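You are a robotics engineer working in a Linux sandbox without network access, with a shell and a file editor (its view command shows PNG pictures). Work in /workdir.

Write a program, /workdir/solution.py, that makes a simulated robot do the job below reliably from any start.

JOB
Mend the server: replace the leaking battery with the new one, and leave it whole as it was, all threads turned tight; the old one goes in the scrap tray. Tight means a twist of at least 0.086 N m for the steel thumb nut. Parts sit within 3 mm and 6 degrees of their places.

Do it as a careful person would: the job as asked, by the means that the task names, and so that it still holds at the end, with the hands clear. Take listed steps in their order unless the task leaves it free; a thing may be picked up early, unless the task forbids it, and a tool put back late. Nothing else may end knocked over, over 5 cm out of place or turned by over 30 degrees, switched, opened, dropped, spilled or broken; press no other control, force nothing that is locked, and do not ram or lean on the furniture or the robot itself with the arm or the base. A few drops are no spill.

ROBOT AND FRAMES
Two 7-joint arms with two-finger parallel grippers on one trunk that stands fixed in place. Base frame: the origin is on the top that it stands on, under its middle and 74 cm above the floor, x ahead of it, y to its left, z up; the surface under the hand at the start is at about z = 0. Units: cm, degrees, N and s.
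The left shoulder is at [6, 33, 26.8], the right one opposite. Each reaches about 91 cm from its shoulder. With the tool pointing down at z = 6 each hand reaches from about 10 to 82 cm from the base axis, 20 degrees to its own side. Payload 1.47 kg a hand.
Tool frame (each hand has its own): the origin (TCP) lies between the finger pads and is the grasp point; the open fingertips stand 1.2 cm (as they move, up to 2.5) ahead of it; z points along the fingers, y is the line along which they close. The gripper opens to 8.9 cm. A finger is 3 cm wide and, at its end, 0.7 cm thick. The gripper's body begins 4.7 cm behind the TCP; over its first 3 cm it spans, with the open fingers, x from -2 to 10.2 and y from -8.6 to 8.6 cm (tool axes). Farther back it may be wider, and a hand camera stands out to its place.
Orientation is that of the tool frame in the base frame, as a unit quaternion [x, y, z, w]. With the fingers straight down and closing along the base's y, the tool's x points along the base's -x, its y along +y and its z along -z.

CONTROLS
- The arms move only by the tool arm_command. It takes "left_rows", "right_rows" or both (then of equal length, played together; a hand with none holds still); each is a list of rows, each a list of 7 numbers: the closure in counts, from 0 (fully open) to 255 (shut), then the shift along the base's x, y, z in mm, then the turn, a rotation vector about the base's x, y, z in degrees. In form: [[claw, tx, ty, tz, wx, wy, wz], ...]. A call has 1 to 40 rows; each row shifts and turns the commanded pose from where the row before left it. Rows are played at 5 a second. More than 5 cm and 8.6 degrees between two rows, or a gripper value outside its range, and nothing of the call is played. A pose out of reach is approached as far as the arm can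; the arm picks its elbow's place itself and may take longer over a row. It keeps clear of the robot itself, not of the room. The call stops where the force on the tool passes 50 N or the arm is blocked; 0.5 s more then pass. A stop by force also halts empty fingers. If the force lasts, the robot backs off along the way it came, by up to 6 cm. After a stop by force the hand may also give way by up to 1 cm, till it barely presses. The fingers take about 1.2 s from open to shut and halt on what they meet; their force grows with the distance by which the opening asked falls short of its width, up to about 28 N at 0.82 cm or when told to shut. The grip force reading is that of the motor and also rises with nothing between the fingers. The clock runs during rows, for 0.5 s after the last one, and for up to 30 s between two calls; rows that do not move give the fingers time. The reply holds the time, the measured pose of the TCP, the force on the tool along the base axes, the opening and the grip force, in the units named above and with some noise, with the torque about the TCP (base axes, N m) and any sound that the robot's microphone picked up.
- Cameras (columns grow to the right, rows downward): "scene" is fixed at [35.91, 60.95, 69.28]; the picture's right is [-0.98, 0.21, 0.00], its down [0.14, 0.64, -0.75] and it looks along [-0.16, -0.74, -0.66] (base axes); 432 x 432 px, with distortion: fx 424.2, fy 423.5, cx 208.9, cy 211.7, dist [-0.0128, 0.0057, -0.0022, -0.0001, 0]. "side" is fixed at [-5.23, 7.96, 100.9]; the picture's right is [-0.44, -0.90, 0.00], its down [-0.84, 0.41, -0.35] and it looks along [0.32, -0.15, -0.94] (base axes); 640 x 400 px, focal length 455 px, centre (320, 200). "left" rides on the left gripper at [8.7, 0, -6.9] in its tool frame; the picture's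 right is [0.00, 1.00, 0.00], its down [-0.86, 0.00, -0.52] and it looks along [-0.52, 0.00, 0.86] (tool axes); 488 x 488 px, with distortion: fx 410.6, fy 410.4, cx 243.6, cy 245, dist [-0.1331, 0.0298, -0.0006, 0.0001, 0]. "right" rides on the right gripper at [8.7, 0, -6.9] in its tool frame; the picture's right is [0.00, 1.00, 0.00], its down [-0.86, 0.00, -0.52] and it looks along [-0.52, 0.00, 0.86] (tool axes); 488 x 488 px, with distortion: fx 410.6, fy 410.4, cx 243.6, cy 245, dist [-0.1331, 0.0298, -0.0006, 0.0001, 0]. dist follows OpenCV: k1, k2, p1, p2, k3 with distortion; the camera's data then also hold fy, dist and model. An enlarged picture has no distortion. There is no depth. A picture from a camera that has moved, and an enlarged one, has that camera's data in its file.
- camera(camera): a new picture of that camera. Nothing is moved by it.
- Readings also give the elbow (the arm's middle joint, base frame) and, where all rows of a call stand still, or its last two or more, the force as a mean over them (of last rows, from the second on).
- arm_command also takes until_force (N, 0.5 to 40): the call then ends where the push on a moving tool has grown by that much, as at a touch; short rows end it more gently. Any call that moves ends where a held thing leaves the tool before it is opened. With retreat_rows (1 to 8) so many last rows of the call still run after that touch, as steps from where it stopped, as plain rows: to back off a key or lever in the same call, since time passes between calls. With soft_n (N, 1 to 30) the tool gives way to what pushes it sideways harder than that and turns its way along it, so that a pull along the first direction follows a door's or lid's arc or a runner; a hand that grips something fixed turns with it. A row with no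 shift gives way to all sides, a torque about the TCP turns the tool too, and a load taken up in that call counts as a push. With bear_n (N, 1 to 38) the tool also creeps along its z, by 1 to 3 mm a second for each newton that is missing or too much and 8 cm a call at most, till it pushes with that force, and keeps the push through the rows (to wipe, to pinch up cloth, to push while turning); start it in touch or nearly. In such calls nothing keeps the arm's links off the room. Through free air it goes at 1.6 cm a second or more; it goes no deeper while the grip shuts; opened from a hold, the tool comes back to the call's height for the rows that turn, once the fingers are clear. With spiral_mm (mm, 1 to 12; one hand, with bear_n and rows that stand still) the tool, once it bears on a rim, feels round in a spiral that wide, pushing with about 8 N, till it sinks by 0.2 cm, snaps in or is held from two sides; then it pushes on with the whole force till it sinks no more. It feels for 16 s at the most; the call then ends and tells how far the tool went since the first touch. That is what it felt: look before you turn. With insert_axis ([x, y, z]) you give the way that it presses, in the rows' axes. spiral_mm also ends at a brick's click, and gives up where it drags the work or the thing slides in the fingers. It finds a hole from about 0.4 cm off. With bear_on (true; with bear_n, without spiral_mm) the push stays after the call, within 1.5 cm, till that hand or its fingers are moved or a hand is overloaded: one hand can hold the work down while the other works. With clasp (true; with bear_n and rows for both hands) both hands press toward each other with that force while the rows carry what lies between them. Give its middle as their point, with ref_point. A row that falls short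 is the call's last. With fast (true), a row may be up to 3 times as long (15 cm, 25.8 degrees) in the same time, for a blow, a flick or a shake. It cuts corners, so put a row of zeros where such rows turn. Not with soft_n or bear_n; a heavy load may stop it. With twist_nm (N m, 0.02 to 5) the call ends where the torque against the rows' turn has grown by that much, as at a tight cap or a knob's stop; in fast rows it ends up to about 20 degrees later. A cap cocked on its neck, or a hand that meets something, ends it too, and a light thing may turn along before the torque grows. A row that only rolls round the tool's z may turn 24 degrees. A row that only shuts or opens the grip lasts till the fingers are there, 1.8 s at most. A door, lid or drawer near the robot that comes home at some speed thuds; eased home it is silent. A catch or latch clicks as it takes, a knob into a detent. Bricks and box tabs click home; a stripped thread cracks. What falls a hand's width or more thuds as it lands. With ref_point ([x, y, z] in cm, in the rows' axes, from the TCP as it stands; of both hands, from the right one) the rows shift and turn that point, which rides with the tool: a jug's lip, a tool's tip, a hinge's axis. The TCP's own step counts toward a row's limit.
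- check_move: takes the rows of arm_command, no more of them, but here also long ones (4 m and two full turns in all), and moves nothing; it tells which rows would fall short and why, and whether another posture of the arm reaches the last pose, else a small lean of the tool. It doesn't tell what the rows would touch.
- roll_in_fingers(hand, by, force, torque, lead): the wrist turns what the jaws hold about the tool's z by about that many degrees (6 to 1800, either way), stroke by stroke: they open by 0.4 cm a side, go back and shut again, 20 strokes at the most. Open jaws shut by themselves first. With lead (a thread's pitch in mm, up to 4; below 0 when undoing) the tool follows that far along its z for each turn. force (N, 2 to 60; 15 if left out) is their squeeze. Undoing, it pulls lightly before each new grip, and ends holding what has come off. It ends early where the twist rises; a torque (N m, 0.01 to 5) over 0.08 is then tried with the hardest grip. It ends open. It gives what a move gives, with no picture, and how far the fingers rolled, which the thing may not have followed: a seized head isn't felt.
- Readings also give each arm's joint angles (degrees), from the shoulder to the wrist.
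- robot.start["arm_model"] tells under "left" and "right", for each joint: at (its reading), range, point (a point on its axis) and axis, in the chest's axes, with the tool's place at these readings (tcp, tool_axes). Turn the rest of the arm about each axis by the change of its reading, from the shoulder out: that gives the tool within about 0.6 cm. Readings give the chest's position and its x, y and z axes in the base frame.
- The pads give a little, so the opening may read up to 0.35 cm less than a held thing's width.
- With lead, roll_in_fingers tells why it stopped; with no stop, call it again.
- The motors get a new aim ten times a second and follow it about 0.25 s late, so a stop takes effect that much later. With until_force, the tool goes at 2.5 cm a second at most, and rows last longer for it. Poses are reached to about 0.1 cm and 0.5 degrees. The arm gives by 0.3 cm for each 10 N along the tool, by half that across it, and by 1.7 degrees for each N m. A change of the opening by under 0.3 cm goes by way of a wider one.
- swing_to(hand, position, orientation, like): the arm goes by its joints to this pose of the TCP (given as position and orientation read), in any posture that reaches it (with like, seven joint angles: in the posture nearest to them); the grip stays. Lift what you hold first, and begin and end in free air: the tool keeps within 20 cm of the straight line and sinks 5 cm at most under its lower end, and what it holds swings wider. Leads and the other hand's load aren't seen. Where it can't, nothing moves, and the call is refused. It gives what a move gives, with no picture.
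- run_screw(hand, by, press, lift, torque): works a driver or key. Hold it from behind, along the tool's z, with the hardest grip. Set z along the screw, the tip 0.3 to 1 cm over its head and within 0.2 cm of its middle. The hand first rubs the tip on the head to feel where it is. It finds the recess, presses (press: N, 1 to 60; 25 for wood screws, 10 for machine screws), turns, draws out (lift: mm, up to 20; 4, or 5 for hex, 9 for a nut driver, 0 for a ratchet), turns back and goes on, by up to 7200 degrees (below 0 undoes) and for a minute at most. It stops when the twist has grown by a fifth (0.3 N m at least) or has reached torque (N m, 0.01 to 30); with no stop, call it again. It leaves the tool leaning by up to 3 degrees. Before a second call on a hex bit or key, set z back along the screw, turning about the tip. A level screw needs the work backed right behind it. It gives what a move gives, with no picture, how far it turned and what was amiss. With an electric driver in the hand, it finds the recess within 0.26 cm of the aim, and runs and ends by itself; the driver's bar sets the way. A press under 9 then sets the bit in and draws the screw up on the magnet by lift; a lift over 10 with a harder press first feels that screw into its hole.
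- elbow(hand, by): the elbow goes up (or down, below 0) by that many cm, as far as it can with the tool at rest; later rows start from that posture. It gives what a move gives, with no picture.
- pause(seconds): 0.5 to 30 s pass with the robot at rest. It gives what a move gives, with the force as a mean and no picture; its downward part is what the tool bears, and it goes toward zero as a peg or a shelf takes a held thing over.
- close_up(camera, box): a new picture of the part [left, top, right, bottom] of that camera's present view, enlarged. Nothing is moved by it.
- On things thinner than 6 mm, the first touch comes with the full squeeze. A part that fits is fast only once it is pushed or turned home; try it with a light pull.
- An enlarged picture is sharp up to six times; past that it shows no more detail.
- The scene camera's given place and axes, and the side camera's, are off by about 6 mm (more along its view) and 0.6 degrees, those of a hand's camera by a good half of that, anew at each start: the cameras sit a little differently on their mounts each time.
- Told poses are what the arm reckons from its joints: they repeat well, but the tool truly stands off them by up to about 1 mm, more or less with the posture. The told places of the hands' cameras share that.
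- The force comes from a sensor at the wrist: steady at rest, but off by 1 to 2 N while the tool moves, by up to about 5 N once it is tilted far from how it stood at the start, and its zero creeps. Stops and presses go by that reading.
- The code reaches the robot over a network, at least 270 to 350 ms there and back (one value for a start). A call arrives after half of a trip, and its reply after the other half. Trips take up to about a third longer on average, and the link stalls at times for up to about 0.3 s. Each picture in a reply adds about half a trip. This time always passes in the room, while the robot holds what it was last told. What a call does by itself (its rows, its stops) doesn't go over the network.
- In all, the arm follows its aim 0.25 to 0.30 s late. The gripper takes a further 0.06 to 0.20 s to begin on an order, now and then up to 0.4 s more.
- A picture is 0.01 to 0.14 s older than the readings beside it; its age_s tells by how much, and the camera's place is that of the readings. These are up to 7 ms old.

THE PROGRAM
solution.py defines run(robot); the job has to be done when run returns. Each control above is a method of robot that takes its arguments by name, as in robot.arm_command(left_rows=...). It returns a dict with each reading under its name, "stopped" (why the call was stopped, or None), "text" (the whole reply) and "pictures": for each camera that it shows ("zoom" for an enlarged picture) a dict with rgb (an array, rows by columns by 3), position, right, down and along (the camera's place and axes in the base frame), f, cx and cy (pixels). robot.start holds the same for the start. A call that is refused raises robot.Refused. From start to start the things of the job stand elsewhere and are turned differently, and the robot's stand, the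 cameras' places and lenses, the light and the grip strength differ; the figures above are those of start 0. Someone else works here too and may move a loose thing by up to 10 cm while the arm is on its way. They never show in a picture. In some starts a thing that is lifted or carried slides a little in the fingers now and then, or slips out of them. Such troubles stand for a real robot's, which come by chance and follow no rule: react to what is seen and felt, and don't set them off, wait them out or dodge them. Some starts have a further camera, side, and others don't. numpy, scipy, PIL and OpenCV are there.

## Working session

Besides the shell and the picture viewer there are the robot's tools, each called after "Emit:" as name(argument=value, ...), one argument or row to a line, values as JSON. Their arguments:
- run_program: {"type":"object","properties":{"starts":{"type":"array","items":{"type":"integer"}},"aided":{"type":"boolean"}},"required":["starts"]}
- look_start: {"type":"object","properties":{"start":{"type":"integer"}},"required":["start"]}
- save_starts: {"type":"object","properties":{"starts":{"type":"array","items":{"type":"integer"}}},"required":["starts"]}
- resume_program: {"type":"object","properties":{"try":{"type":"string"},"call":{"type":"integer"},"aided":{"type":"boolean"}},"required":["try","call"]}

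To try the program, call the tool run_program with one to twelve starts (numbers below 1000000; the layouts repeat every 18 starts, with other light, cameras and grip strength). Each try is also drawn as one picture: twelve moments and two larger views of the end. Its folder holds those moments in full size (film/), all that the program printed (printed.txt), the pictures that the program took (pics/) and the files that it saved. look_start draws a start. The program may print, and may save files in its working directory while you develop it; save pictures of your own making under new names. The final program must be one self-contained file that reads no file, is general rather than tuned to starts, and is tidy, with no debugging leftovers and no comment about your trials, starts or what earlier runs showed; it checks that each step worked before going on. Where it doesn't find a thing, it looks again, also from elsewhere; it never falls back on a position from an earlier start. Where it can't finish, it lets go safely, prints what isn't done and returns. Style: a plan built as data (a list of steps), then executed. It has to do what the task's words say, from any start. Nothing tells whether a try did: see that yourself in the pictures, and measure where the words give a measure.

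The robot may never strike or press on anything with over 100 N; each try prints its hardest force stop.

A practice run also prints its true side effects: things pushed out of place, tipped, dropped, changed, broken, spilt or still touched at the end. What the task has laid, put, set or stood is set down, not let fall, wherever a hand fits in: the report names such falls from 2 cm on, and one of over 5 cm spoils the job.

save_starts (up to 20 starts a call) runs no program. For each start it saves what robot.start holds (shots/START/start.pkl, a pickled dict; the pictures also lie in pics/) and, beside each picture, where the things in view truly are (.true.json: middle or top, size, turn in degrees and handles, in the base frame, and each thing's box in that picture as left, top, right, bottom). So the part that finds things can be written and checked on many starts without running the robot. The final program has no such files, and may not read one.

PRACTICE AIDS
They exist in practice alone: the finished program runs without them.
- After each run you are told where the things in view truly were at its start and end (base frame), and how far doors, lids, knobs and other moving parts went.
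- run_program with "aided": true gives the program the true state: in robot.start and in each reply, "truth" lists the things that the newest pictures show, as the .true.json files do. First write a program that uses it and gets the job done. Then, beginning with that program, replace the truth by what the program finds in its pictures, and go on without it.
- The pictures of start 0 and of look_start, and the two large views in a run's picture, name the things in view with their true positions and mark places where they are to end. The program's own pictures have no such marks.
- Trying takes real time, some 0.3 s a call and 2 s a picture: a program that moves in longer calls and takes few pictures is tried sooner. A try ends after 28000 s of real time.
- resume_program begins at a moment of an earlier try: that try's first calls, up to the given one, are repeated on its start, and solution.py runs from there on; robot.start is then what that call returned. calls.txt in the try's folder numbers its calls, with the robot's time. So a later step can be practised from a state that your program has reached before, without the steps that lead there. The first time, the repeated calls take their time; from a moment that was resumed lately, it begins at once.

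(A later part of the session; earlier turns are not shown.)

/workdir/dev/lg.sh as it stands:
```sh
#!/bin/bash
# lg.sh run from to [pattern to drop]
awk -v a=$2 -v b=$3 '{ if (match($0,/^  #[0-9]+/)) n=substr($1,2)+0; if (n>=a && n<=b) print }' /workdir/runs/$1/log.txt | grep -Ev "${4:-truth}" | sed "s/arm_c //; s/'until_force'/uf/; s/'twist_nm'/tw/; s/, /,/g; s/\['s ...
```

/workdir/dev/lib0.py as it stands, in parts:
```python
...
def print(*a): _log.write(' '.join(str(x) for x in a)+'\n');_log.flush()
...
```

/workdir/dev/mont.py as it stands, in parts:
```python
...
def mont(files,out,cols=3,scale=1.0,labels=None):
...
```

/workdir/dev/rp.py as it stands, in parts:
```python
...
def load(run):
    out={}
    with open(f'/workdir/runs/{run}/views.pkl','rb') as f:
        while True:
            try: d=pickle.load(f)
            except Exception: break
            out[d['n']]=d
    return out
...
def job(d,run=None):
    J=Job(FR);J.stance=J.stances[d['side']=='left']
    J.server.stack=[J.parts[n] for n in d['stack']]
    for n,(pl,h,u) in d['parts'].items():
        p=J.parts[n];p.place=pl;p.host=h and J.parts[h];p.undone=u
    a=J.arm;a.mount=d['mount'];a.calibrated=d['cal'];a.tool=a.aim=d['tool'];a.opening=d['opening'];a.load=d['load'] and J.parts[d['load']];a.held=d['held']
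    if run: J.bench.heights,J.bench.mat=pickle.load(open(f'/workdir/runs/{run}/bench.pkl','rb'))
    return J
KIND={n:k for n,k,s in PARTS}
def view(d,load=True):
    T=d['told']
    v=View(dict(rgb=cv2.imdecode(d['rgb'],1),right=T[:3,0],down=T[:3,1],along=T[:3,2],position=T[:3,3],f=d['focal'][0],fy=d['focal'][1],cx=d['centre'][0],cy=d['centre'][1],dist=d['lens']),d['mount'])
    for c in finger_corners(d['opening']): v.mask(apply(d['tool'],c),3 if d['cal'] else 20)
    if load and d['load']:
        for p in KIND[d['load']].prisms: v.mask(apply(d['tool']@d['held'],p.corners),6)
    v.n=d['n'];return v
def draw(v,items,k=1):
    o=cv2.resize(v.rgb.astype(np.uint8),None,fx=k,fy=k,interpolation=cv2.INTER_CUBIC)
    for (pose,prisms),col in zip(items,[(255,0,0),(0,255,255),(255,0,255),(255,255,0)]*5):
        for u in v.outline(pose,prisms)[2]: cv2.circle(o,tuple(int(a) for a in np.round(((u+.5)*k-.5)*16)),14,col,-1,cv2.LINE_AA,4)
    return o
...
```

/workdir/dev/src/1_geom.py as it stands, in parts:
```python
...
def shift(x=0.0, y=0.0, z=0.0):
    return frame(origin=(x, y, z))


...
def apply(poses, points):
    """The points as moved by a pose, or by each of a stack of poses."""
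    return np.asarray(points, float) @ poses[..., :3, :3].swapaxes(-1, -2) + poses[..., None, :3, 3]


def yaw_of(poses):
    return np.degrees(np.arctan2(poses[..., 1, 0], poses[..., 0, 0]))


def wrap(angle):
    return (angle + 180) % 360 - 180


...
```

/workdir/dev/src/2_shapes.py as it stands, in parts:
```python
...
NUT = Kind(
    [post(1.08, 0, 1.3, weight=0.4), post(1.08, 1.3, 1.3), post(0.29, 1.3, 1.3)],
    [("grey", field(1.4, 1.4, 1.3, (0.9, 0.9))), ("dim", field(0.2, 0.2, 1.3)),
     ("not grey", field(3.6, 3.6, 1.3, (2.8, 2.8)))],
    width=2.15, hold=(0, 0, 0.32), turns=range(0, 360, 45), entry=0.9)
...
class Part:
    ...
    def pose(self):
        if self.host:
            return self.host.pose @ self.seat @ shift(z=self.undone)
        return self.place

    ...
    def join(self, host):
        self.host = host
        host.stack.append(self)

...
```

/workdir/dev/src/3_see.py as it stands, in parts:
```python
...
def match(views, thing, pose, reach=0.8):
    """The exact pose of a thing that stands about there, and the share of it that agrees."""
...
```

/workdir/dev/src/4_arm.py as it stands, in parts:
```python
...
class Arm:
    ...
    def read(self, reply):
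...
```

View /workdir/runs/018_start14/film.png

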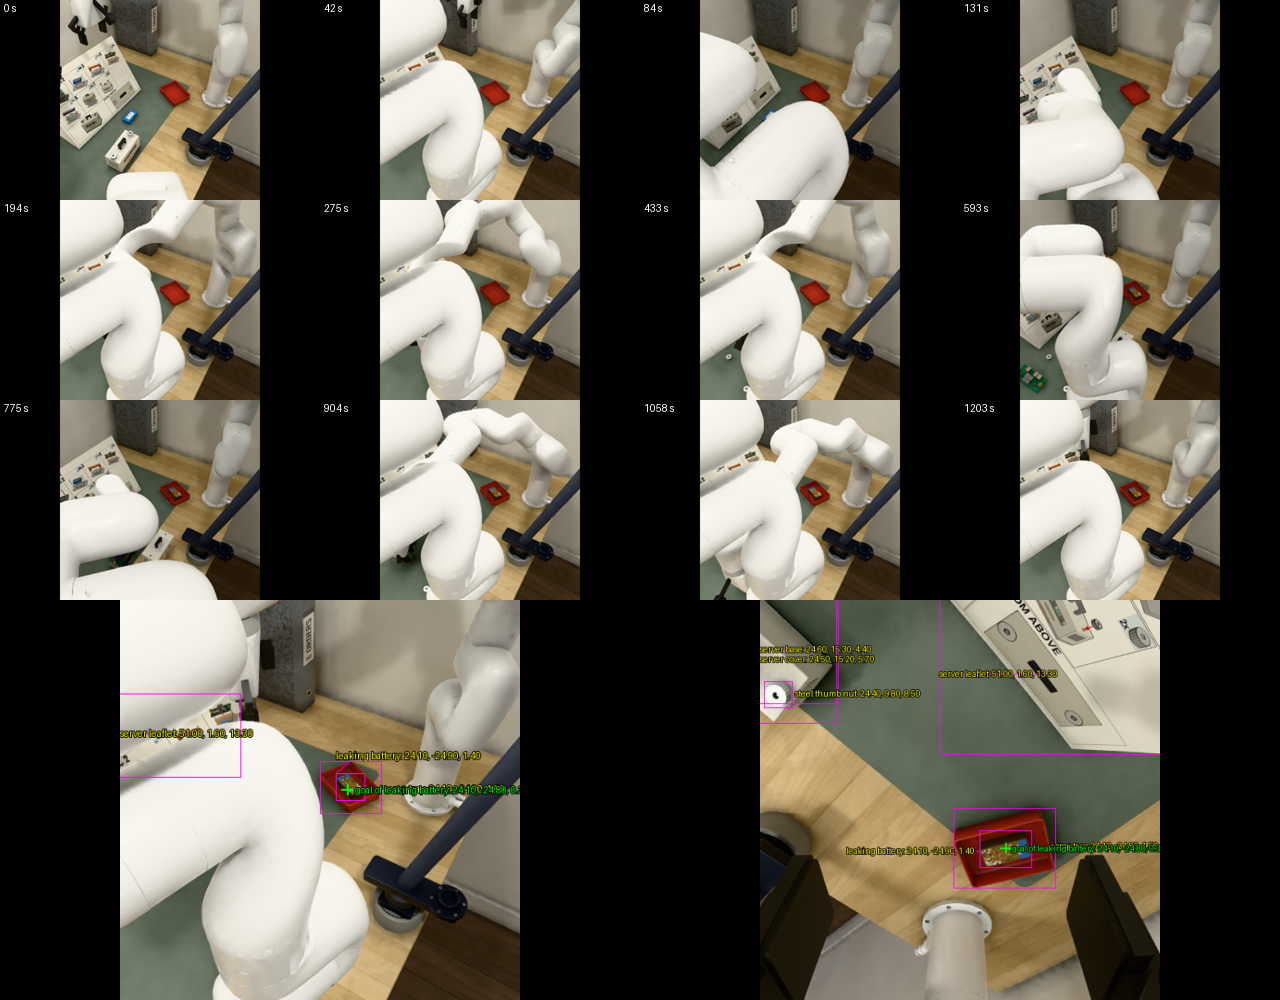

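```bash
cd /workdir/dev; cat > sh.sh <<'E'
#!/bin/bash
./lg.sh "$@" | sed 's/ q \[[^]]*\] el \[[^]]*\] */ /; s/STOP in row/STOP/; s/(\(left\|right\) hand)//' | cut -c1-${C:-130}
E
chmod +x sh.sh; W=400 ./sh.sh 018_start14 423 478 'truth|colour_share|poise| l [12]  <|inspect'; grep -o "^  #[0-9]* truth \[('servbase[^)]*)" ../runs/018_start14/log.txt | sed 's/truth..//' | uniq -f1 | tr -d '\n' | sed "s/('servbase',//g"
```

```text
  #423 t756 l 2 {uf: 5} <25.95 -0.52 3.42 y-90.3 t-0.4,0.2> w 2.2 F [0.4,0.5,-0.4] Tz -0.01 
 > insert drive board <0.00 0.00 6.00 y0.0 t0.0,0.0> 0
  #425 t763 l 29  <32.83 15.98 16.11 y93.2 t0.3,-0.4> w 2.2 F [0.2,0.3,-0.6] Tz -0.01 
 = fit v426 P28 <24.81 15.51 0.00 y-86.8 t0.0,0.0> -> (<24.81 15.52 -0.03 y-86.8 t0.0,0.0> 0.70) 
  #428 t766 l 7  <24.81 15.54 13.13 y93.2 t0.3,-0.4> w 2.2 F [0.3,0.0,-0.1] Tz 0.0 
 = fit v429 P6 <24.76 15.44 10.18 y-86.9 t-0.3,-0.2> -> (<24.73 15.45 10.13 y-86.8 t-0.3,-0.3> 0.59) 
 = fit v429 P6 <24.77 15.41 10.18 y-86.9 t-0.3,1.0> -> (<24.73 15.42 10.18 y-86.9 t-0.4,1.0> 0.57) 
 = HOLD drive board <-0.02 0.00 2.98 y-179.9 t-0.2,0.4> change [ 0.02 -0.03  0.05  0.    0.08 -0.08] True
  #434 t773 l 24 {uf: 3.0} <24.91 15.62 11.41 y93.2 t0.7,-0.1> w 2.2 F [0.7,0.2,-0.4] Tz 0.01 STOP 7 : the force on the tool chang
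 = lower <24.81 15.52 5.97 y-86.8 t0.0,0.0> -0.40 -> 2.41 
  #435 t775 l 19 {uf: 6.0} <24.93 15.60 11.38 y93.2 t0.7,-0.1> w 2.2 F [0.6,0.8,0.1] Tz -0.01 STOP 2 : the force on the tool chang
 = lower <24.81 15.52 5.97 y-86.8 t0.0,0.0> -0.40 6.00 -> 2.38 
  #436 t776 l 5  <24.94 15.48 13.44 y93.2 t0.7,-0.1> w 2.2 F [0.6,0.6,-0.8] Tz 0.0 
  #438 t779 l 7  <32.81 15.91 16.21 y93.2 t0.3,-0.4> w 2.2 F [0.3,0.5,-0.5] Tz -0.01 
 = fit v439 P28 <24.81 15.52 0.00 y-86.8 t0.0,0.0> -> (<24.79 15.51 -0.03 y-86.8 t0.0,0.0> 0.71) 
  #441 t782 l 7  <24.82 15.47 13.28 y93.3 t0.1,-0.2> w 2.2 F [0.6,0.0,-0.2] Tz 0.0 
 = fit v442 P6 <24.79 15.39 10.18 y-86.7 t-0.4,-0.2> -> (<24.79 15.38 10.17 y-86.7 t-0.4,-0.2> 0.59) 
 = fit v442 P6 <24.79 15.39 10.30 y-86.7 t-0.4,-0.2> -> (<24.79 15.32 10.23 y-86.8 t-0.3,0.8> 0.45) 
 = HOLD drive board <-0.00 -0.03 3.03 y-180.0 t-0.2,0.4> change [-0.01 -0.    0.02  0.   -0.06 -0.05] True
  #447 t789 l 24 {uf: 3.0} <24.85 15.58 11.40 y93.2 t0.6,-0.1> w 2.2 F [0.6,0.5,-0.4] Tz 0.0 STOP 7 : the force on the tool change
 = lower <24.79 15.51 5.97 y-86.8 t0.0,0.0> -0.40 -> 2.39 
  #448 t790 l 19 {uf: 6.0} <24.88 15.60 11.35 y93.2 t0.6,-0.1> w 2.2 F [0.7,1.0,0.1] Tz 0.0 STOP 3 : the force on the tool changed
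 = lower <24.79 15.51 5.97 y-86.8 t0.0,0.0> -0.40 6.00 -> 2.34 
  #449 t792 l 5  <24.83 15.47 13.37 y93.3 t0.6,-0.1> w 2.2 F [0.6,0.1,-0.6] Tz 0.0 
  #451 t795 l 7  <32.81 15.87 16.19 y93.3 t0.1,-0.2> w 2.2 F [0.3,0.2,-0.8] Tz -0.01 
 = fit v452 P28 <24.79 15.51 0.00 y-86.8 t0.0,0.0> -> (<24.80 15.50 -0.04 y-86.8 t-0.0,0.1> 0.70) 
  #454 t798 l 7  <24.76 15.29 13.28 y93.3 t0.1,-0.4> w 2.2 F [0.2,0.0,-0.4] Tz 0.0 
 = fit v455 P6 <24.74 15.17 10.20 y-86.7 t-0.5,-0.3> -> (<24.74 15.17 10.20 y-86.7 t-0.5,-0.2> 0.55) 
 = fit v455 P6 <24.74 15.17 10.32 y-86.7 t-0.5,-0.3> -> (<24.74 15.11 10.27 y-86.7 t-0.5,0.7> 0.46) 
 = HOLD drive board <-0.02 -0.03 3.05 y180.0 t-0.2,0.4> change [-0.   -0.    0.01 -0.01 -0.04 -0.02] True
  #461 t806 l 24 {uf: 3.0} <24.84 15.35 11.65 y93.2 t0.4,-0.2> w 2.2 F [0.5,0.3,0.1] Tz -0.01 STOP 6 : the force on the tool chang
 = lower <24.81 15.38 5.96 y-86.8 t-0.0,0.1> -0.40 -> 2.63 
  #462 t807 l 21 {uf: 6.0} <24.85 15.37 11.65 y93.2 t0.4,-0.2> w 2.2 F [0.6,0.4,1.0] Tz 0.01 STOP 4 : the force on the tool change
 = lower <24.81 15.38 5.96 y-86.8 t-0.0,0.1> -0.40 6.00 -> 2.63 
  #463 t809 l 5  <24.82 15.39 13.65 y93.2 t0.4,-0.2> w 2.2 F [0.6,0.2,-0.7] Tz -0.01 
  #465 t812 l 7  <32.86 15.95 16.21 y92.8 t0.2,-0.1> w 2.2 F [0.4,-0.2,-0.4] Tz -0.01 
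 = fit v466 P28 <24.80 15.50 0.00 y-86.8 t0.0,0.0> -> (<24.79 15.51 -0.04 y-86.8 t-0.0,0.0> 0.72) 
  #468 t815 l 7  <24.80 15.64 13.26 y92.8 t0.3,-0.3> w 2.2 F [0.6,0.2,-0.7] Tz 0.0 
 = fit v469 P6 <24.71 15.57 10.18 y-87.1 t-0.2,-0.1> -> (<24.71 15.56 10.17 y-87.1 t-0.2,-0.1> 0.60) 
 = fit v469 P6 <24.71 15.57 10.30 y-87.1 t-0.2,-0.1> -> (<24.70 15.55 10.25 y-87.2 t-0.2,1.1> 0.57) 
 = HOLD drive board <-0.02 -0.03 3.05 y180.0 t-0.3,0.4> change [-0.01 -0.    0.    0.01  0.05 -0.  ] True
  #473 t824 l 24 {uf: 3.0} <24.90 15.63 8.90 y92.8 t0.3,-0.2> w 2.2 F [0.3,0.2,0.7] Tz -0.01 STOP 24 : the force on the tool chang
 = lower <24.79 15.64 5.96 y-86.8 t-0.0,0.0> -0.40 -> -0.11 
  #477 t830 l 5  <24.86 15.64 12.64 y92.9 t0.3,-0.2> w 8.85 F [0.3,0.1,0.0] Tz 0.0 
 = fit v478 P34 <24.79 15.51 0.00 y-86.8 t0.0,0.0> -> (<24.83 15.51 -0.06 y-87.1 t0.1,0.0> 0.64) 
 = fit v478 P6 <24.83 15.52 5.94 y-87.1 t0.1,0.0> -> (<24.84 15.55 5.84 y-87.2 t0.1,-0.3> 0.78) 
 = sits drive board -> True 
== STEP put back the cover call 478
 = choose cover -> (0.48 leftN <0.00 0.00 10.29 y0.0 t-0.0,-0.0> <24.83 15.51 0.94 y-87.1 t0.1,0.0>) 
 > adopt leftN
 > calibrate cover
  #6  [24.8, 15.7, 4.4], -86.0, 0)  #161  [24.8, 15.7, 4.4], -87.0, 0)  #200  [24.9, 15.7, 4.4], -86.0, 0)  #268  [24.9, 15.6, 4.4], -87.0, 0)  #411  [24.8, 15.6, 4.4], -87.0, 0)  #545  [24.8, 15.5, 4.4], -87.0, 0)  #593  [24.5, 15.4, 4.4], -91.0, 0)  #625  [24.5, 15.3, 4.4], -91.0, 0)  #671  [24.6, 15.3, 4.4], -92.0, 0)
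```

```bash
cd /workdir/dev; cat > tz.py <<'E'
import re,sys
for r in sys.argv[1:]:
    L=open(f'/workdir/runs/{r}/log.txt').read().split('\n')
    for i,l in enumerate(L):
        if '= turns_tight' in l:
            j=i-1;o=[]
            while re.search(r'arm_c . [123] ',L[j]): o.append(re.search(r'Tz (\S+)',L[j])[1]);j-=1
            print(r,' '.join(x.replace('0.','.') for x in o[::-1]),l[-6:])
E
python tz.py 018_start{14,9,0}; W=400 C=150 ./sh.sh 018_start0 690 725 'colour_share|poise| [lr] [12]  <|inspect|truth';  grep -E '^  #(69|70|71|72|73)[0-9] truth' ../runs/018_start0/log.txt | sed "s/('\(servcove\|leakbatt\|scratray\|newbatt\|mainboar\|drivboar\)'[^)]*),\?//g" | cut -c1-170
```

```text
018_start14 .04 .04 .04 .05 .13 .1 .01 .06 .01 .0 .08 .08 .18 .17 .15 .17 .22  True 
018_start14 .01 .02 .01 .0 .13 .08 .03 .04 -.02 .07 .14 .13 .13 .17 .16  True 
018_start9 .01 .01 .01 .0 .05 .04 -.02 .09 .07 .09 .14 .19  True 
018_start9 -.01 .0 .0 .0 .15 .14  True 
018_start0 .02 -.03 -.02 -.02 .03 .09 .11 .13  True 
  #690 t1212 l 3  <13.71 -6.46 12.95 y70.5 t-1.2,-4.1> w 2.16 F [0.3,-0.1,-0.1] Tz 0.01 
  #694 t1219 l 9 {uf: 3.0} <13.77 -6.48 11.75 y70.5 t-1.2,-4.1> w 2.16 F [0.1,-0.2,-0.1] Tz 0.0 
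 = lower <13.57 -7.18 7.81 y70.6 t0.0,0.0> 0.09 -> 0.10 
  #695 t1228 l 39 {tw: 0.12} <13.07 -6.65 11.80 y130.6 t2.6,-2.8> w 2.16 F [0.1,0.1,0.0] Tz 0.0 
== STEP tighten the right nut call 697
 > adopt leftN
 > calibrate server
  #701 t1241 l 40  <17.37 -2.52 14.50 y50.7 t0.0,0.3> w 8.84 F [0.3,0.1,0.1] Tz 0.0 
 = fit v702 P46 <16.56 -2.57 0.00 y-123.0 t0.0,0.0> -> (<16.55 -2.60 0.00 y-122.9 t0.0,-0.0> 0.59) 
 > grasp right nut <13.57 -7.22 11.04 y70.8 t-0.0,-0.0>
  #704 t1246 l 7  <13.53 -7.26 13.33 y70.8 t-0.1,0.2> w 3.57 F [0.5,0.4,0.1] Tz 0.0 
  #710 t1253 l 4 {uf: 6.0} <13.58 -7.20 11.29 y70.9 t0.1,0.1> w 3.57 F [-0.4,0.3,0.9] Tz 0.01 STOP 4 : the force on the tool changed by as much as was
!! SETBACK the fingers met something on their way to the right nut
 > recover
 > adopt leftN
 > calibrate server
  #716 t1260 l 7  <17.33 -2.61 14.22 y50.7 t0.0,-0.1> w 8.88 F [0.0,-0.3,0.0] Tz 0.01 
 = fit v717 P46 <16.55 -2.60 0.00 y-122.9 t0.0,0.0> -> (<16.57 -2.61 -0.00 y-122.9 t0.0,-0.0> 0.58) 
 > grasp right nut <13.59 -7.23 11.04 y70.7 t-0.0,0.0>
  #719 t1264 l 7  <13.57 -7.25 13.16 y71.0 t-0.0,-0.2> w 3.57 F [0.0,-0.1,0.5] Tz 0.0 
  #723 t1269 l 4 {uf: 6.0} <13.60 -7.26 11.31 y70.5 t0.0,-0.3> w 3.57 F [0.1,0.2,1.2] Tz 0.0 STOP 4 : the force on the tool changed by as much as was 
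!! SETBACK the fingers met something on their way to the right nut
 > recover
 > adopt leftN
 > calibrate server
  #702 truth [('servbase', [16.6, -2.5, 4.4], -123.0, 0),   ('thumnut', [19.6, 2.1, 8.5], 89.0, 0), ('thumnut', [12.8, -6.4, 8.7], -178.0, 21), ]
  #717 truth [('servbase', [16.6, -2.5, 4.4], -123.0, 0),   ('thumnut', [19.6, 2.1, 8.5], 89.0, 0), ('thumnut', [12.9, -6.3, 8.8], -174.0, 34), ]
  #730 truth [('servbase', [16.6, -2.5, 4.4], -123.0, 0),   ('thumnut', [19.6, 2.1, 8.5], 89.0, 0), ('thumnut', [13.4, -6.1, 8.7], -170.0, 23), ]
```

```bash
cd /workdir/dev; W=400 C=170 ./sh.sh 018_start0 672 690 'colour_share|poise| [lr] 2  <|inspect|truth'; grep -h "HOLD" ../runs/018_start{0,9}/log.txt | sed 's/<[^>]*>//'; python - <<'E'
from rp import *
ims=[]
D=load('018_start0')
ns=[n for n in D if 683<n<703]
print(ns)
for n in ns:
    d=D[n];v=view(d,False);J=job(d)
    it=[(J.server.pose,J.server.prisms)]+([(d['tool']@d['held'],NUT.prisms)] if d['load'] else [])
    ims.append(draw(v,it))
mont(ims,'../view/a.png',4,1)
E
```

```text
 = fit v672 P3 <24.05 9.40 0.00 y60.0 t0.0,0.0> -> (<24.06 9.42 0.01 y59.4 t0.0,0.0> 0.68) 
 > grasp right nut <24.06 9.42 2.83 y59.4 t0.0,0.0>
  #674 t1195 l 5  <24.04 9.46 4.86 y59.7 t0.1,-0.1> w 3.57 F [0.1,-0.1,0.4] Tz 0.0 
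  #677 t1198 l 1  <24.05 9.47 4.31 y59.7 t0.1,-0.1> w 3.57 F [-0.1,0.1,0.5] Tz 0.0 
  #678 t1199 l 4 {uf: 6.0} <23.98 9.42 2.80 y59.7 t0.1,-0.1> w 3.57 F [-0.3,-0.2,0.1] Tz 0.0 
  #679 t1201 l 1  <23.98 9.42 2.80 y59.3 t0.1,-0.1> w 2.16 F [-0.2,0.0,0.3] Tz 0.0 
  #680 t1202 l 2 {uf: 5} <24.01 9.46 3.31 y59.3 t0.1,-0.1> w 2.16 F [0.2,-0.1,0.0] Tz 0.0 
 > insert right nut <5.50 0.00 7.80 y-166.4 t0.0,0.0> 0.49
  #684 t1207 l 13  <18.21 -5.71 17.74 y70.6 t0.2,0.1> w 2.16 F [0.2,0.0,-0.1] Tz 0.0 
 = fit v685 P43 <16.57 -2.58 0.00 y-122.8 t0.0,0.0> -> (<16.56 -2.57 0.00 y-123.0 t0.0,0.0> 0.67) 
  #687 t1210 l 6  <13.40 -7.22 14.80 y70.6 t0.2,0.1> w 2.16 F [0.1,0.1,-0.1] Tz 0.0 
 = fit v688 P3 <13.58 -7.29 12.01 y70.6 t0.0,0.2> -> (<13.58 -7.27 12.00 y70.6 t0.0,0.2> 0.29) 
 = fit v688 P3 <13.23 -8.29 11.05 y70.6 t2.3,6.8> -> (<13.20 -8.28 11.02 y70.6 t1.4,4.1> 0.51) 
 = HOLD right nut <0.04 0.08 2.79 y-0.1 t-0.1,0.1> change [-1.05 -0.03  0.99 -0.01 -4.08 -0.01] False
  #690 t1212 l 3  <13.71 -6.46 12.95 y70.5 t-1.2,-4.1> w 2.16 F [0.3,-0.1,-0.1] Tz 0.01 
 = HOLD left nut  change [-0.77 -0.03  0.45 -0.04 -7.37  0.01] False
 = HOLD right nut  change [ 0.01 -0.04  0.   -0.02 -0.01  0.  ] True
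 = HOLD cover  change [-0.06 -0.03 -0.01  0.05  0.02  0.02] True
 = HOLD drive board  change [-0.02 -0.02  0.07  0.02  0.45  0.35] True
 = HOLD main board  change [-0.02 -0.06  0.01 -0.03  0.14  0.61] True
 = HOLD battery clamp  change [-0.04 -0.08 -0.    0.    0.05  0.01] True
 = HOLD leaking battery  change [-0.35 -0.02  0.31  0.1  -2.04  0.25] False
 = HOLD new battery  change [-0.16 -0.11  0.21 -0.02  0.18  0.27] False
 = HOLD new battery  change [ 0.01 -0.01 -0.01 -0.01  0.03 -0.03] True
 = HOLD new battery  change [ 0.01 -0.   -0.01 -0.    0.07 -0.06] True
 = HOLD battery clamp  change [-0.34 -0.05  0.35  0.05 -2.33 -0.27] False
 = HOLD battery clamp  change [ 0.   -0.01 -0.01  0.   -0.02  0.09] True
 = HOLD battery clamp  change [-0.01  0.   -0.01 -0.01 -0.26 -0.06] True
 = HOLD battery clamp  change [-0.01 -0.01 -0.02 -0.02 -0.27  0.1 ] True
 = HOLD main board  change [-0.18 -0.05 -0.01  0.02 -3.51  0.22] False
 = HOLD main board  change [-0.   -0.    0.01 -0.02  0.06 -0.04] True
 = HOLD main board  change [-0.    0.    0.   -0.01  0.01 -0.03] True
 = HOLD main board  change [ 0.    0.   -0.   -0.07  0.03  0.02] True
 = HOLD drive board  change [ 0.02 -0.03  0.03  0.01 -0.3   0.19] True
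 = HOLD cover  change [-0.04 -0.04 -0.01  0.06  0.01  0.21] True
 = HOLD cover  change [-0.01  0.   -0.01 -0.01 -0.09  0.07] True
 = HOLD cover  change [-0.    0.01 -0.   -0.02 -0.06  0.  ] True
 = HOLD cover  change [-0.    0.01  0.   -0.03  0.03  0.01] True
 = HOLD left nut  change [-0.02 -0.03 -0.01 -0.   -0.02  0.  ] True
 = HOLD right nut  change [-1.05 -0.03  0.99 -0.01 -4.08 -0.01] False
 = HOLD left nut  change [ 0.05 -0.02  0.02 -0.   -0.06 -0.01] True
 = HOLD right nut  change [ 0.03 -0.01  0.01  0.    0.02 -0.  ] True
 = HOLD cover  change [ 0.04 -0.02  0.03  0.03  0.16  0.02] True
 = HOLD drive board  change [-0.01 -0.03  0.02  0.03 -0.32 -0.14] True
 = HOLD main board  change [ 0.07 -0.03  0.02 -0.01 -0.15 -0.08] True
 = HOLD battery clamp  change [ 0.03 -0.07 -0.01 -0.06 -0.56 -0.05] True
 = HOLD leaking battery  change [-0.29 -0.01  0.51  0.08 -2.17 -0.56] False
 = HOLD new battery  change [-0.01 -0.07  0.04 -0.03 -0.14  0.05] True
 = HOLD battery clamp  change [ 0.22 -0.03 -0.01 -0.03  0.76  0.21] False
 = HOLD main board  change [ 0.03  0.02  0.06  0.04  0.17 -0.45] True
 = HOLD drive board  change [-0.01 -0.03  0.52 -0.07 -0.57  0.22] False
 = HOLD drive board  change [ 0.01 -0.    0.01 -0.    0.13 -0.01] True
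 = HOLD cover  change [ 0.14 -0.04  0.02  0.07  0.14 -0.17] True
 = HOLD left nut  change [ 0.   -0.    0.    0.01  0.06  0.  ] True
 = HOLD right nut  change [-0.14  0.01  0.26 -0.01 -0.33 -0.  ] False
[685, 688, 702]
```

View /workdir/view/a.png

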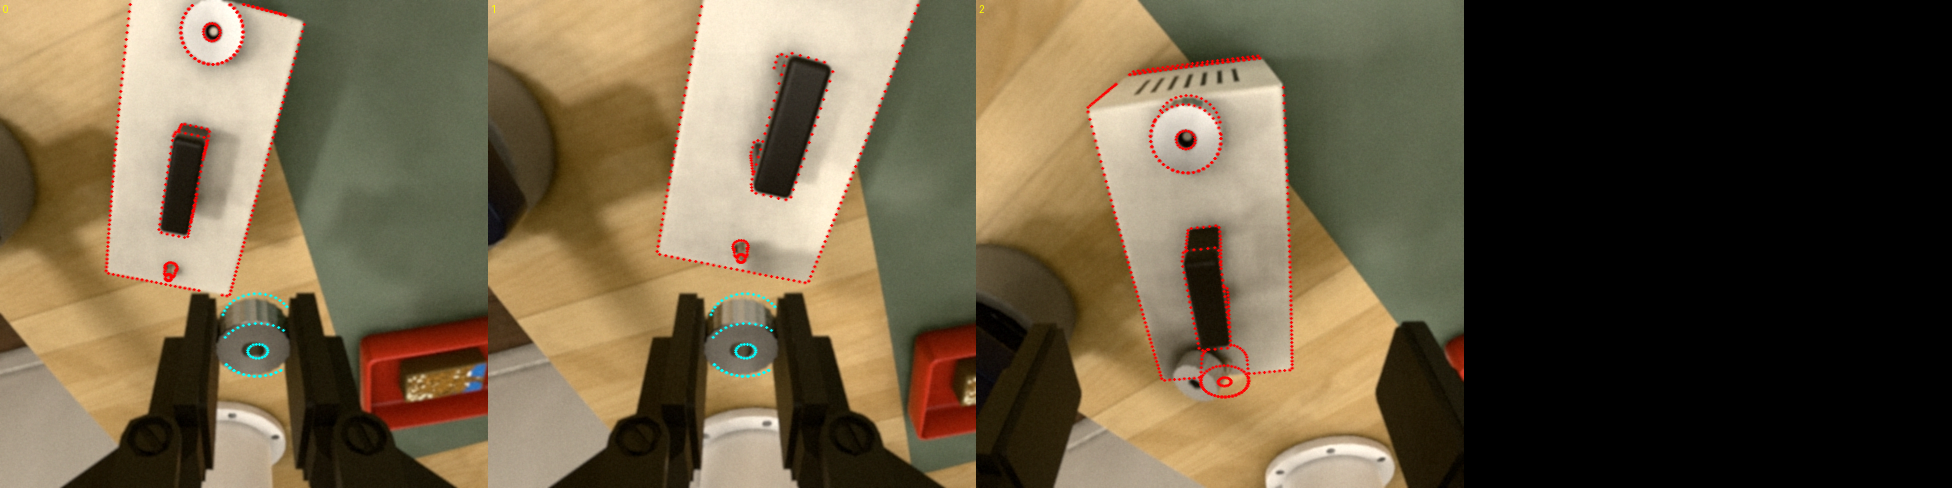

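```bash
cd /workdir/dev; cat >> rp.py <<'E'
import re,ast
SHORT={'server':'servbase','scrap tray':'scratray','new battery':'newbatt','leaking battery':'leakbatt','battery clamp':'battclam','main board':'mainboar','drive board':'drivboar','cover':'servcove','left nut':'thumnut','right nut':'thumnut'}
MID={'server':4.35,'scrap tray':1.5,'new battery':.96,'leaking battery':.98,'battery clamp':1.4,'main board':1.1,'drive board':.8,'cover':4.73,'left nut':.66,'right nut':.66}
def truths(run):
    out={}
    for l in open(f'/workdir/runs/{run}/log.txt'):
        m=re.match(r'  #(\d+) truth (.*)',l)
        if m: out[int(m[1])]=ast.literal_eval(m[2])
    return out
def tr(T,name,pose):
    c=[t for t in T if t[0]==SHORT[name]]
    return min(c,key=lambda t:norm(t[1]-pose[:3,3])) if c else None
E
cat > t8.py <<'E'
from rp import *
for r in sys.argv[1:]:
    D=load(r);T=truths(r);last=None
    for n,d in D.items():
        if d['load']:
            if last!=d['load']: h0=d['held']
            t=tr(T.get(n,[]),d['load'],d['tool'])
            if t:
                e=apply(inv(d['tool']),[t[1]])[0]-apply(h0,[[0,0,MID[d['load']]]])[0]
                if last!=d['load'] or norm(e-e0)>.2: print(r,n,d['side'],d['load'],e,'tilt',t[3],'dyaw %.0f'%wrap(t[2]-yaw_of(d['tool']@h0)));e0=e
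        last=d['load']
E
python t8.py 018_start0 018_start9; grep mounts ../runs/018_start{0,9}/log.txt | tail -4;  W=400 C=190 ./sh.sh 018_start9 194 197 'colour_share|poise| [lr] 2  <|inspect|truth'
```

```text
018_start0 129 left left nut [ 0.03 -0.13 -0.17] tilt 0 dyaw 31
018_start0 169 left right nut [ 0.09 -0.08  0.04] tilt 0 dyaw 44
018_start0 191 left cover [-0.14 -0.13 -0.01] tilt 0 dyaw -0
018_start0 212 left drive board [ 0.03 -0.15 -0.07] tilt 0 dyaw -1
018_start0 234 left main board [-0.06 -0.07 -0.05] tilt 0 dyaw -0
018_start0 254 left battery clamp [-0.02 -0.11 -0.15] tilt 0 dyaw 0
018_start0 275 left leaking battery [ 0.01 -0.13 -0.07] tilt 0 dyaw 0
018_start0 299 left new battery [ 0.08 -0.14 -0.09] tilt 0 dyaw -1
018_start0 354 left battery clamp [-0.05 -0.12  0.04] tilt 0 dyaw 0
018_start0 443 left main board [-0.08 -0.12 -0.08] tilt 0 dyaw -1
018_start0 514 left drive board [-0.02 -0.05 -0.06] tilt 0 dyaw -1
018_start0 542 left cover [-0.15 -0.   -0.02] tilt 0 dyaw -0
018_start0 615 left left nut [ 0.01 -0.06 -0.05] tilt 0 dyaw 31
018_start0 685 left right nut [ 0.13 -0.2  -0.02] tilt 0 dyaw 44
018_start9 114 left left nut [ 0.18 -0.08 -0.04] tilt 0 dyaw 19
018_start9 152 left right nut [ 0.13 -0.04  0.01] tilt 0 dyaw 41
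018_start9 174 left cover [ 0.15 -0.06 -0.07] tilt 0 dyaw -1
018_start9 249 left drive board [ 0.02  0.01 -0.04] tilt 0 dyaw -0
018_start9 271 left main board [ 0.13 -0.08 -0.05] tilt 0 dyaw -0
018_start9 293 left battery clamp [ 0.21 -0.15 -0.08] tilt 0 dyaw 0
018_start9 316 left leaking battery [ 0.11 -0.22  0.15] tilt 0 dyaw 0
018_start9 340 left new battery [ 0.13 -0.01 -0.02] tilt 0 dyaw 1
018_start9 369 left battery clamp [ 0.18 -0.06 -0.03] tilt 0 dyaw 0
018_start9 397 left main board [ 0.18 -0.04 -0.06] tilt 0 dyaw 0
018_start9 426 left drive board [-0.04 -0.11  0.36] tilt 0 dyaw -1
018_start9 469 left cover [ 0.09 -0.16 -0.03] tilt 0 dyaw 1
018_start9 504 left left nut [ 0.02  0.08 -0.03] tilt 0 dyaw 19
018_start9 578 left right nut [ 0.2   0.07 -0.  ] tilt 0 dyaw 40
../runs/018_start0/log.txt:mounts [array([0., 0., 0., 0., 0., 0.]), array([-0.23, -0.11,  0.1 , -0.34, -0.01,  0.19])]
../runs/018_start9/log.txt:mounts [array([0., 0., 0., 0., 0., 0.]), array([ 0.1 ,  0.2 ,  0.61, -0.65,  0.29, -0.21])]
../runs/018_start9/log.txt:mounts [array([0., 0., 0., 0., 0., 0.]), array([ 0.1 ,  0.2 ,  0.61, -0.65,  0.29, -0.21])]
../runs/018_start9/log.txt:mounts [array([0., 0., 0., 0., 0., 0.]), array([ 0.1 ,  0.2 ,  0.61, -0.65,  0.29, -0.21])]
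  #194 t402 l 8 {uf: 5} <31.49 22.44 12.05 y-78.0 t0.3,-0.1> w 2.2 F [-0.4,0.5,-0.3] Tz 0.01 
 > set_down drive board <30.00 -3.54 0.00 y180.0 t0.0,0.0>
  #196 t407 l 19  <30.04 -3.55 4.96 y-179.5 t-0.3,-0.3> w 0.0 F [-0.3,0.5,0.0] Tz 0.01 STOP 19 : the held thing left the tool; the commanded pose is now the measured one ['heard: thud']
!! SETBACK the drive board slipped out of the fingers
 > recover
  #197 t409 l 1  <30.06 -3.56 4.99 y-179.5 t-0.3,-0.2> w 1.4 F [-0.5,0.5,0.0] Tz 0.0 
```

```bash
cd /workdir/dev; cat > t9.py <<'E'
from rp import *
def holds(r):
    D=load(r);L=open(f'/workdir/runs/{r}/log.txt').read().split('\n');ns=[]
    for i,l in enumerate(L):
        if 'HOLD' in l: ns.append(int(re.search(r'fit v(\d+)',L[i-1])[1]))
    last=None;out=[]
    for n,d in D.items():
        if d['load'] and last!=d['load']: h0=d['held'];first=True
        if n in ns and first: d['held']=h0;out.append(d);first=False
        last=d['load']
    return out
if __name__=='__main__':
    ims=[]
    for d in holds(sys.argv[1])[:8]:
        v=view(d,False);ims.append(draw(v,[(shift(z=999),NUT.prisms),(d['tool']@d['held'],KIND[d['load']].prisms)]))
    mont(ims,'../view/a.png',4,1)
E
python t9.py 018_start0
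```

```text
(no output)
```

View /workdir/view/a.png

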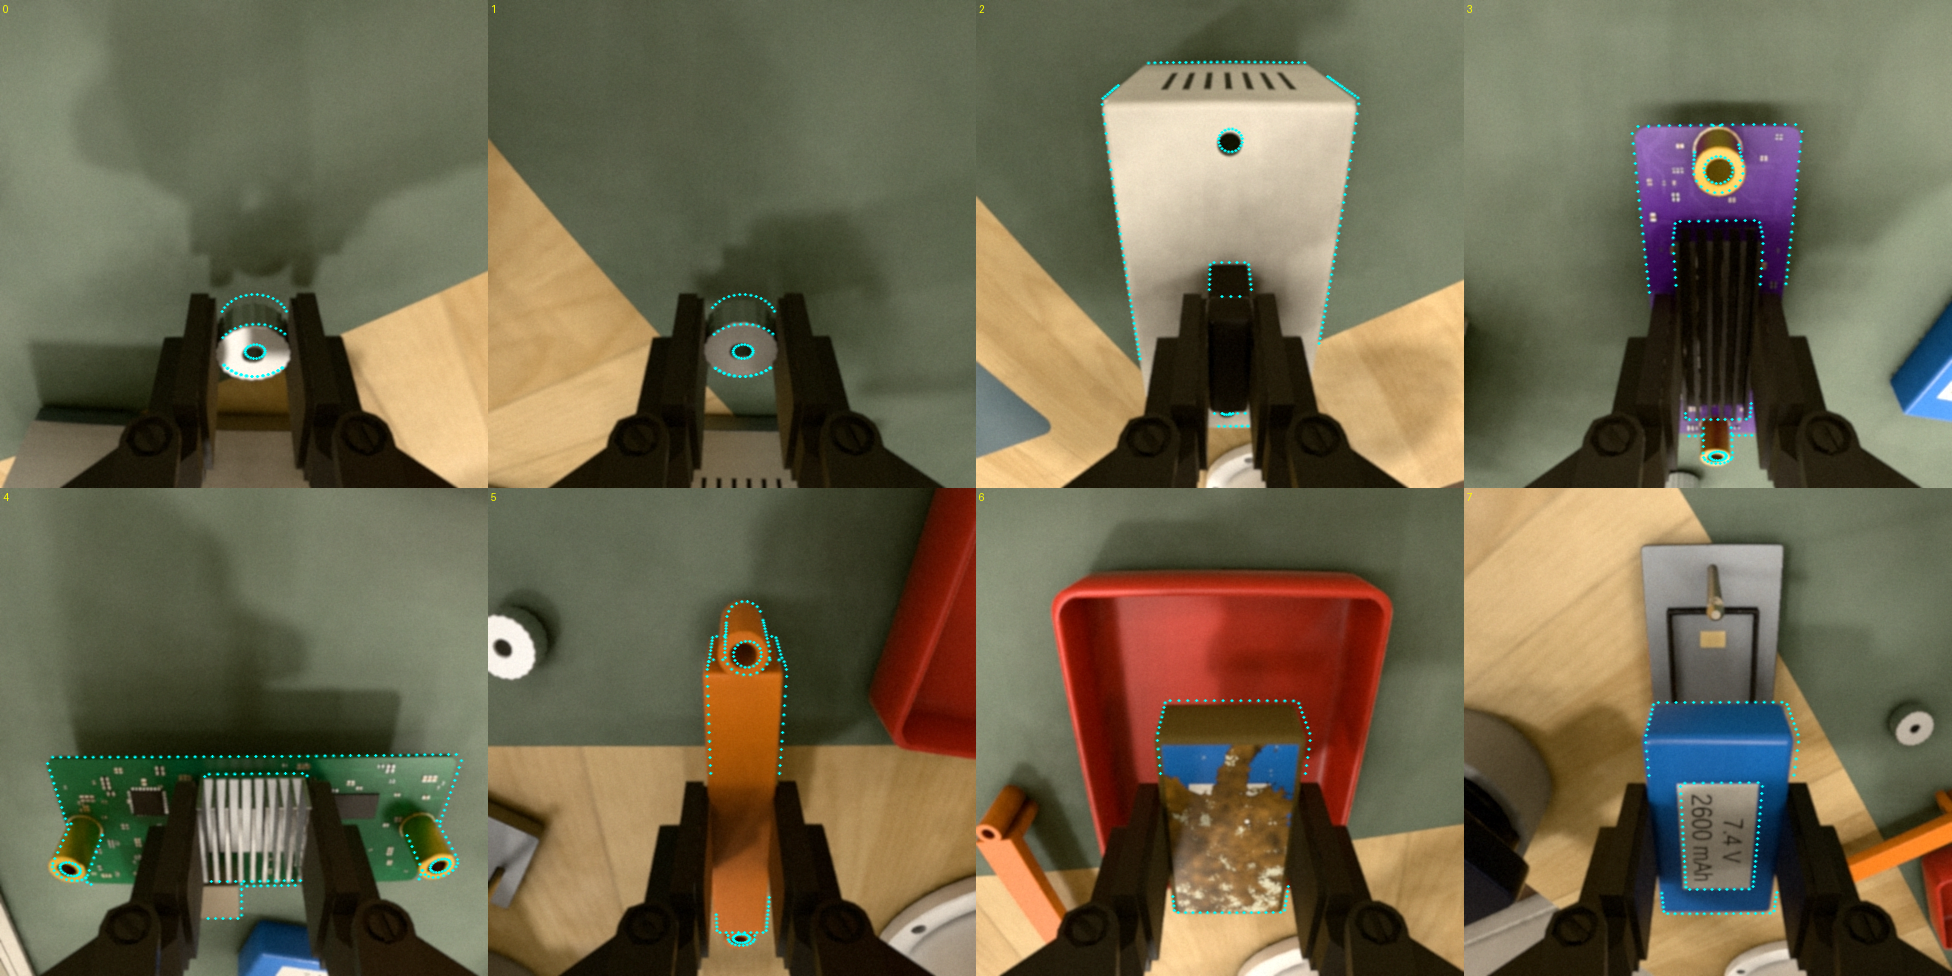

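```bash
cd /workdir/dev; W=400 C=150 ./sh.sh 018_start11 140 174 'colour_share|poise|inspect|truth|CHECK' | tail -22;  ./lg.sh 018_start11 96 174 | grep CHECK | cut -c1-140 | awk 'NR%3==1'; W=400 C=150 ./sh.sh 018_start0 407 409 ; W=400 C=150 ./sh.sh 018_start9 214 217 | tail -6; python - <<'E'
from rp import *
ims=[]
for r,n,p in (('018_start0',409,'main board'),('018_start9',217,'drive board')):
    d=load(r)[n];v=view(d);J=job(d);P=J.parts[p];ims.append(draw(v,[(P.pose,P.prisms)]))
D=load('018_start11')
for n in [n for n in D if 160<n<=174][-2:]:
    d=D[n];v=view(d);J=job(d);P=J.server;ims.append(draw(v,[(P.pose,P.prisms)]))
mont(ims,'../view/a.png',4,.8)
E
```

```text
 > set_down left nut <24.00 -22.36 0.00 y60.0 t0.0,0.0>
  #150 t274 l 9  <24.03 -22.34 4.85 y60.0 t-0.3,-0.0> w 2.12 F [0.3,-0.2,-0.3] Tz 0.01 
 = fit v151 P3 <23.93 -22.42 1.98 y60.0 t-0.3,-0.1> -> (<23.94 -22.42 1.98 y60.0 t-0.3,-0.0> 0.65) 
 = HOLD left nut <0.00 -0.00 2.82 y-0.0 t-0.0,0.0> change [ 0.01  0.    0.   -0.   -0.05 -0.  ] True
  #153 t277 l 2  <23.96 -22.39 5.01 y59.9 t-0.3,-0.0> w 2.12 F [0.2,0.0,-0.8] Tz 0.0 
  #154 t278 l 1  <23.96 -22.39 5.00 y59.9 t-0.3,-0.2> w 2.12 F [0.4,0.0,-0.6] Tz 0.0 
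  #155 t283 l 21 {uf: 3.0} <24.00 -22.38 2.76 y59.9 t-0.3,-0.2> w 2.12 F [0.3,0.0,0.2] Tz 0.0 STOP 17 : the force on the tool changed by as much as wa
 = lower <24.00 -22.36 0.00 y60.0 t0.0,0.0> -0.90 -> -0.06 
  #156 t284 l 1  <24.00 -22.38 2.76 y59.9 t-0.3,-0.2> w 3.52 F [0.3,0.1,-0.1] Tz 0.01 
  #157 t285 l 1  <23.92 -22.25 5.12 y59.9 t-0.2,-0.3> w 3.52 F [-0.1,0.1,-0.7] Tz 0.0 
== STEP unscrew the right nut call 157
 > adopt rightF
  #159 t290 l 18  <35.65 3.34 32.93 y-45.0 t0.1,-0.0> w 3.52 F [0.1,-0.2,0.1] Tz 0.0 
  #160 t294 swing l 0  <49.81 21.25 95.86 y164.3 t55.2,-14.7> w 3.52 F [0.2,0.4,-1.8] Tz -0.06 
  #161 t298 swing r 0  <32.07 -6.86 33.03 y-134.8 t-0.2,-0.1> w 8.88 F [0.2,-0.1,0.1] Tz 0.0 
 > calibrate server
  #164 t305 r 27  <26.50 -31.38 23.53 y45.2 t-0.2,-0.2> w 8.88 F [-0.2,0.1,0.1] Tz 0.0 
  #173 t311 r 7  <20.63 -36.85 14.53 y29.9 t-0.1,-0.3> w 8.88 F [0.1,-0.2,-0.1] Tz 0.01 
 = fit v165 P42 <21.45 -36.36 0.00 y-95.3 t0.0,0.0> -> (<21.44 -36.43 -0.01 y-94.9 t0.0,0.0> 0.39) 
 = fit v174 P42 <21.45 -36.36 0.00 y-93.6 t0.0,0.0> -> (<21.57 -36.45 0.05 y-94.8 t-0.1,0.0> 0.28) 
!! SETBACK the views of the server do not agree
 > recover
  #98 CHECK left hand would fall short: row 14,16,17,18,19 (row 14: the arm is stretched; short by 0.3 cm and 4.0 degrees; another posture o
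  #168 CHECK right hand would fall short: row 17,38 (row 17: the arm would meet the robot's body; short by 0.3 cm and 7.0 degrees; another p
  #408 t732 l 13  <37.94 -15.26 8.23 y-89.8 t0.2,0.5> w 8.84 F [0.1,0.1,0.4] Tz 0.0 
 = fit v409 P9 <38.46 -14.60 0.00 y177.1 t0.0,0.0> -> (<38.44 -14.63 0.00 y177.1 t-0.0,-0.0> 0.11) 
!! SETBACK the main board is not where it was
 > recover
 > calibrate drive board
 > inspect drive board <29.84 -4.01 2.99 y179.3 t0.0,-0.0>
  #216 t443 l 38  <29.88 -3.97 5.06 y179.4 t0.2,-0.1> w 8.85 F [-0.2,0.3,-0.3] Tz 0.01 
 = fit v217 P6 <31.32 -2.33 0.00 y172.4 t0.0,0.0> -> (<31.27 -2.30 0.00 y171.8 t-0.0,0.0> 0.08) 
!! SETBACK the drive board is not where it was
 > recover
```

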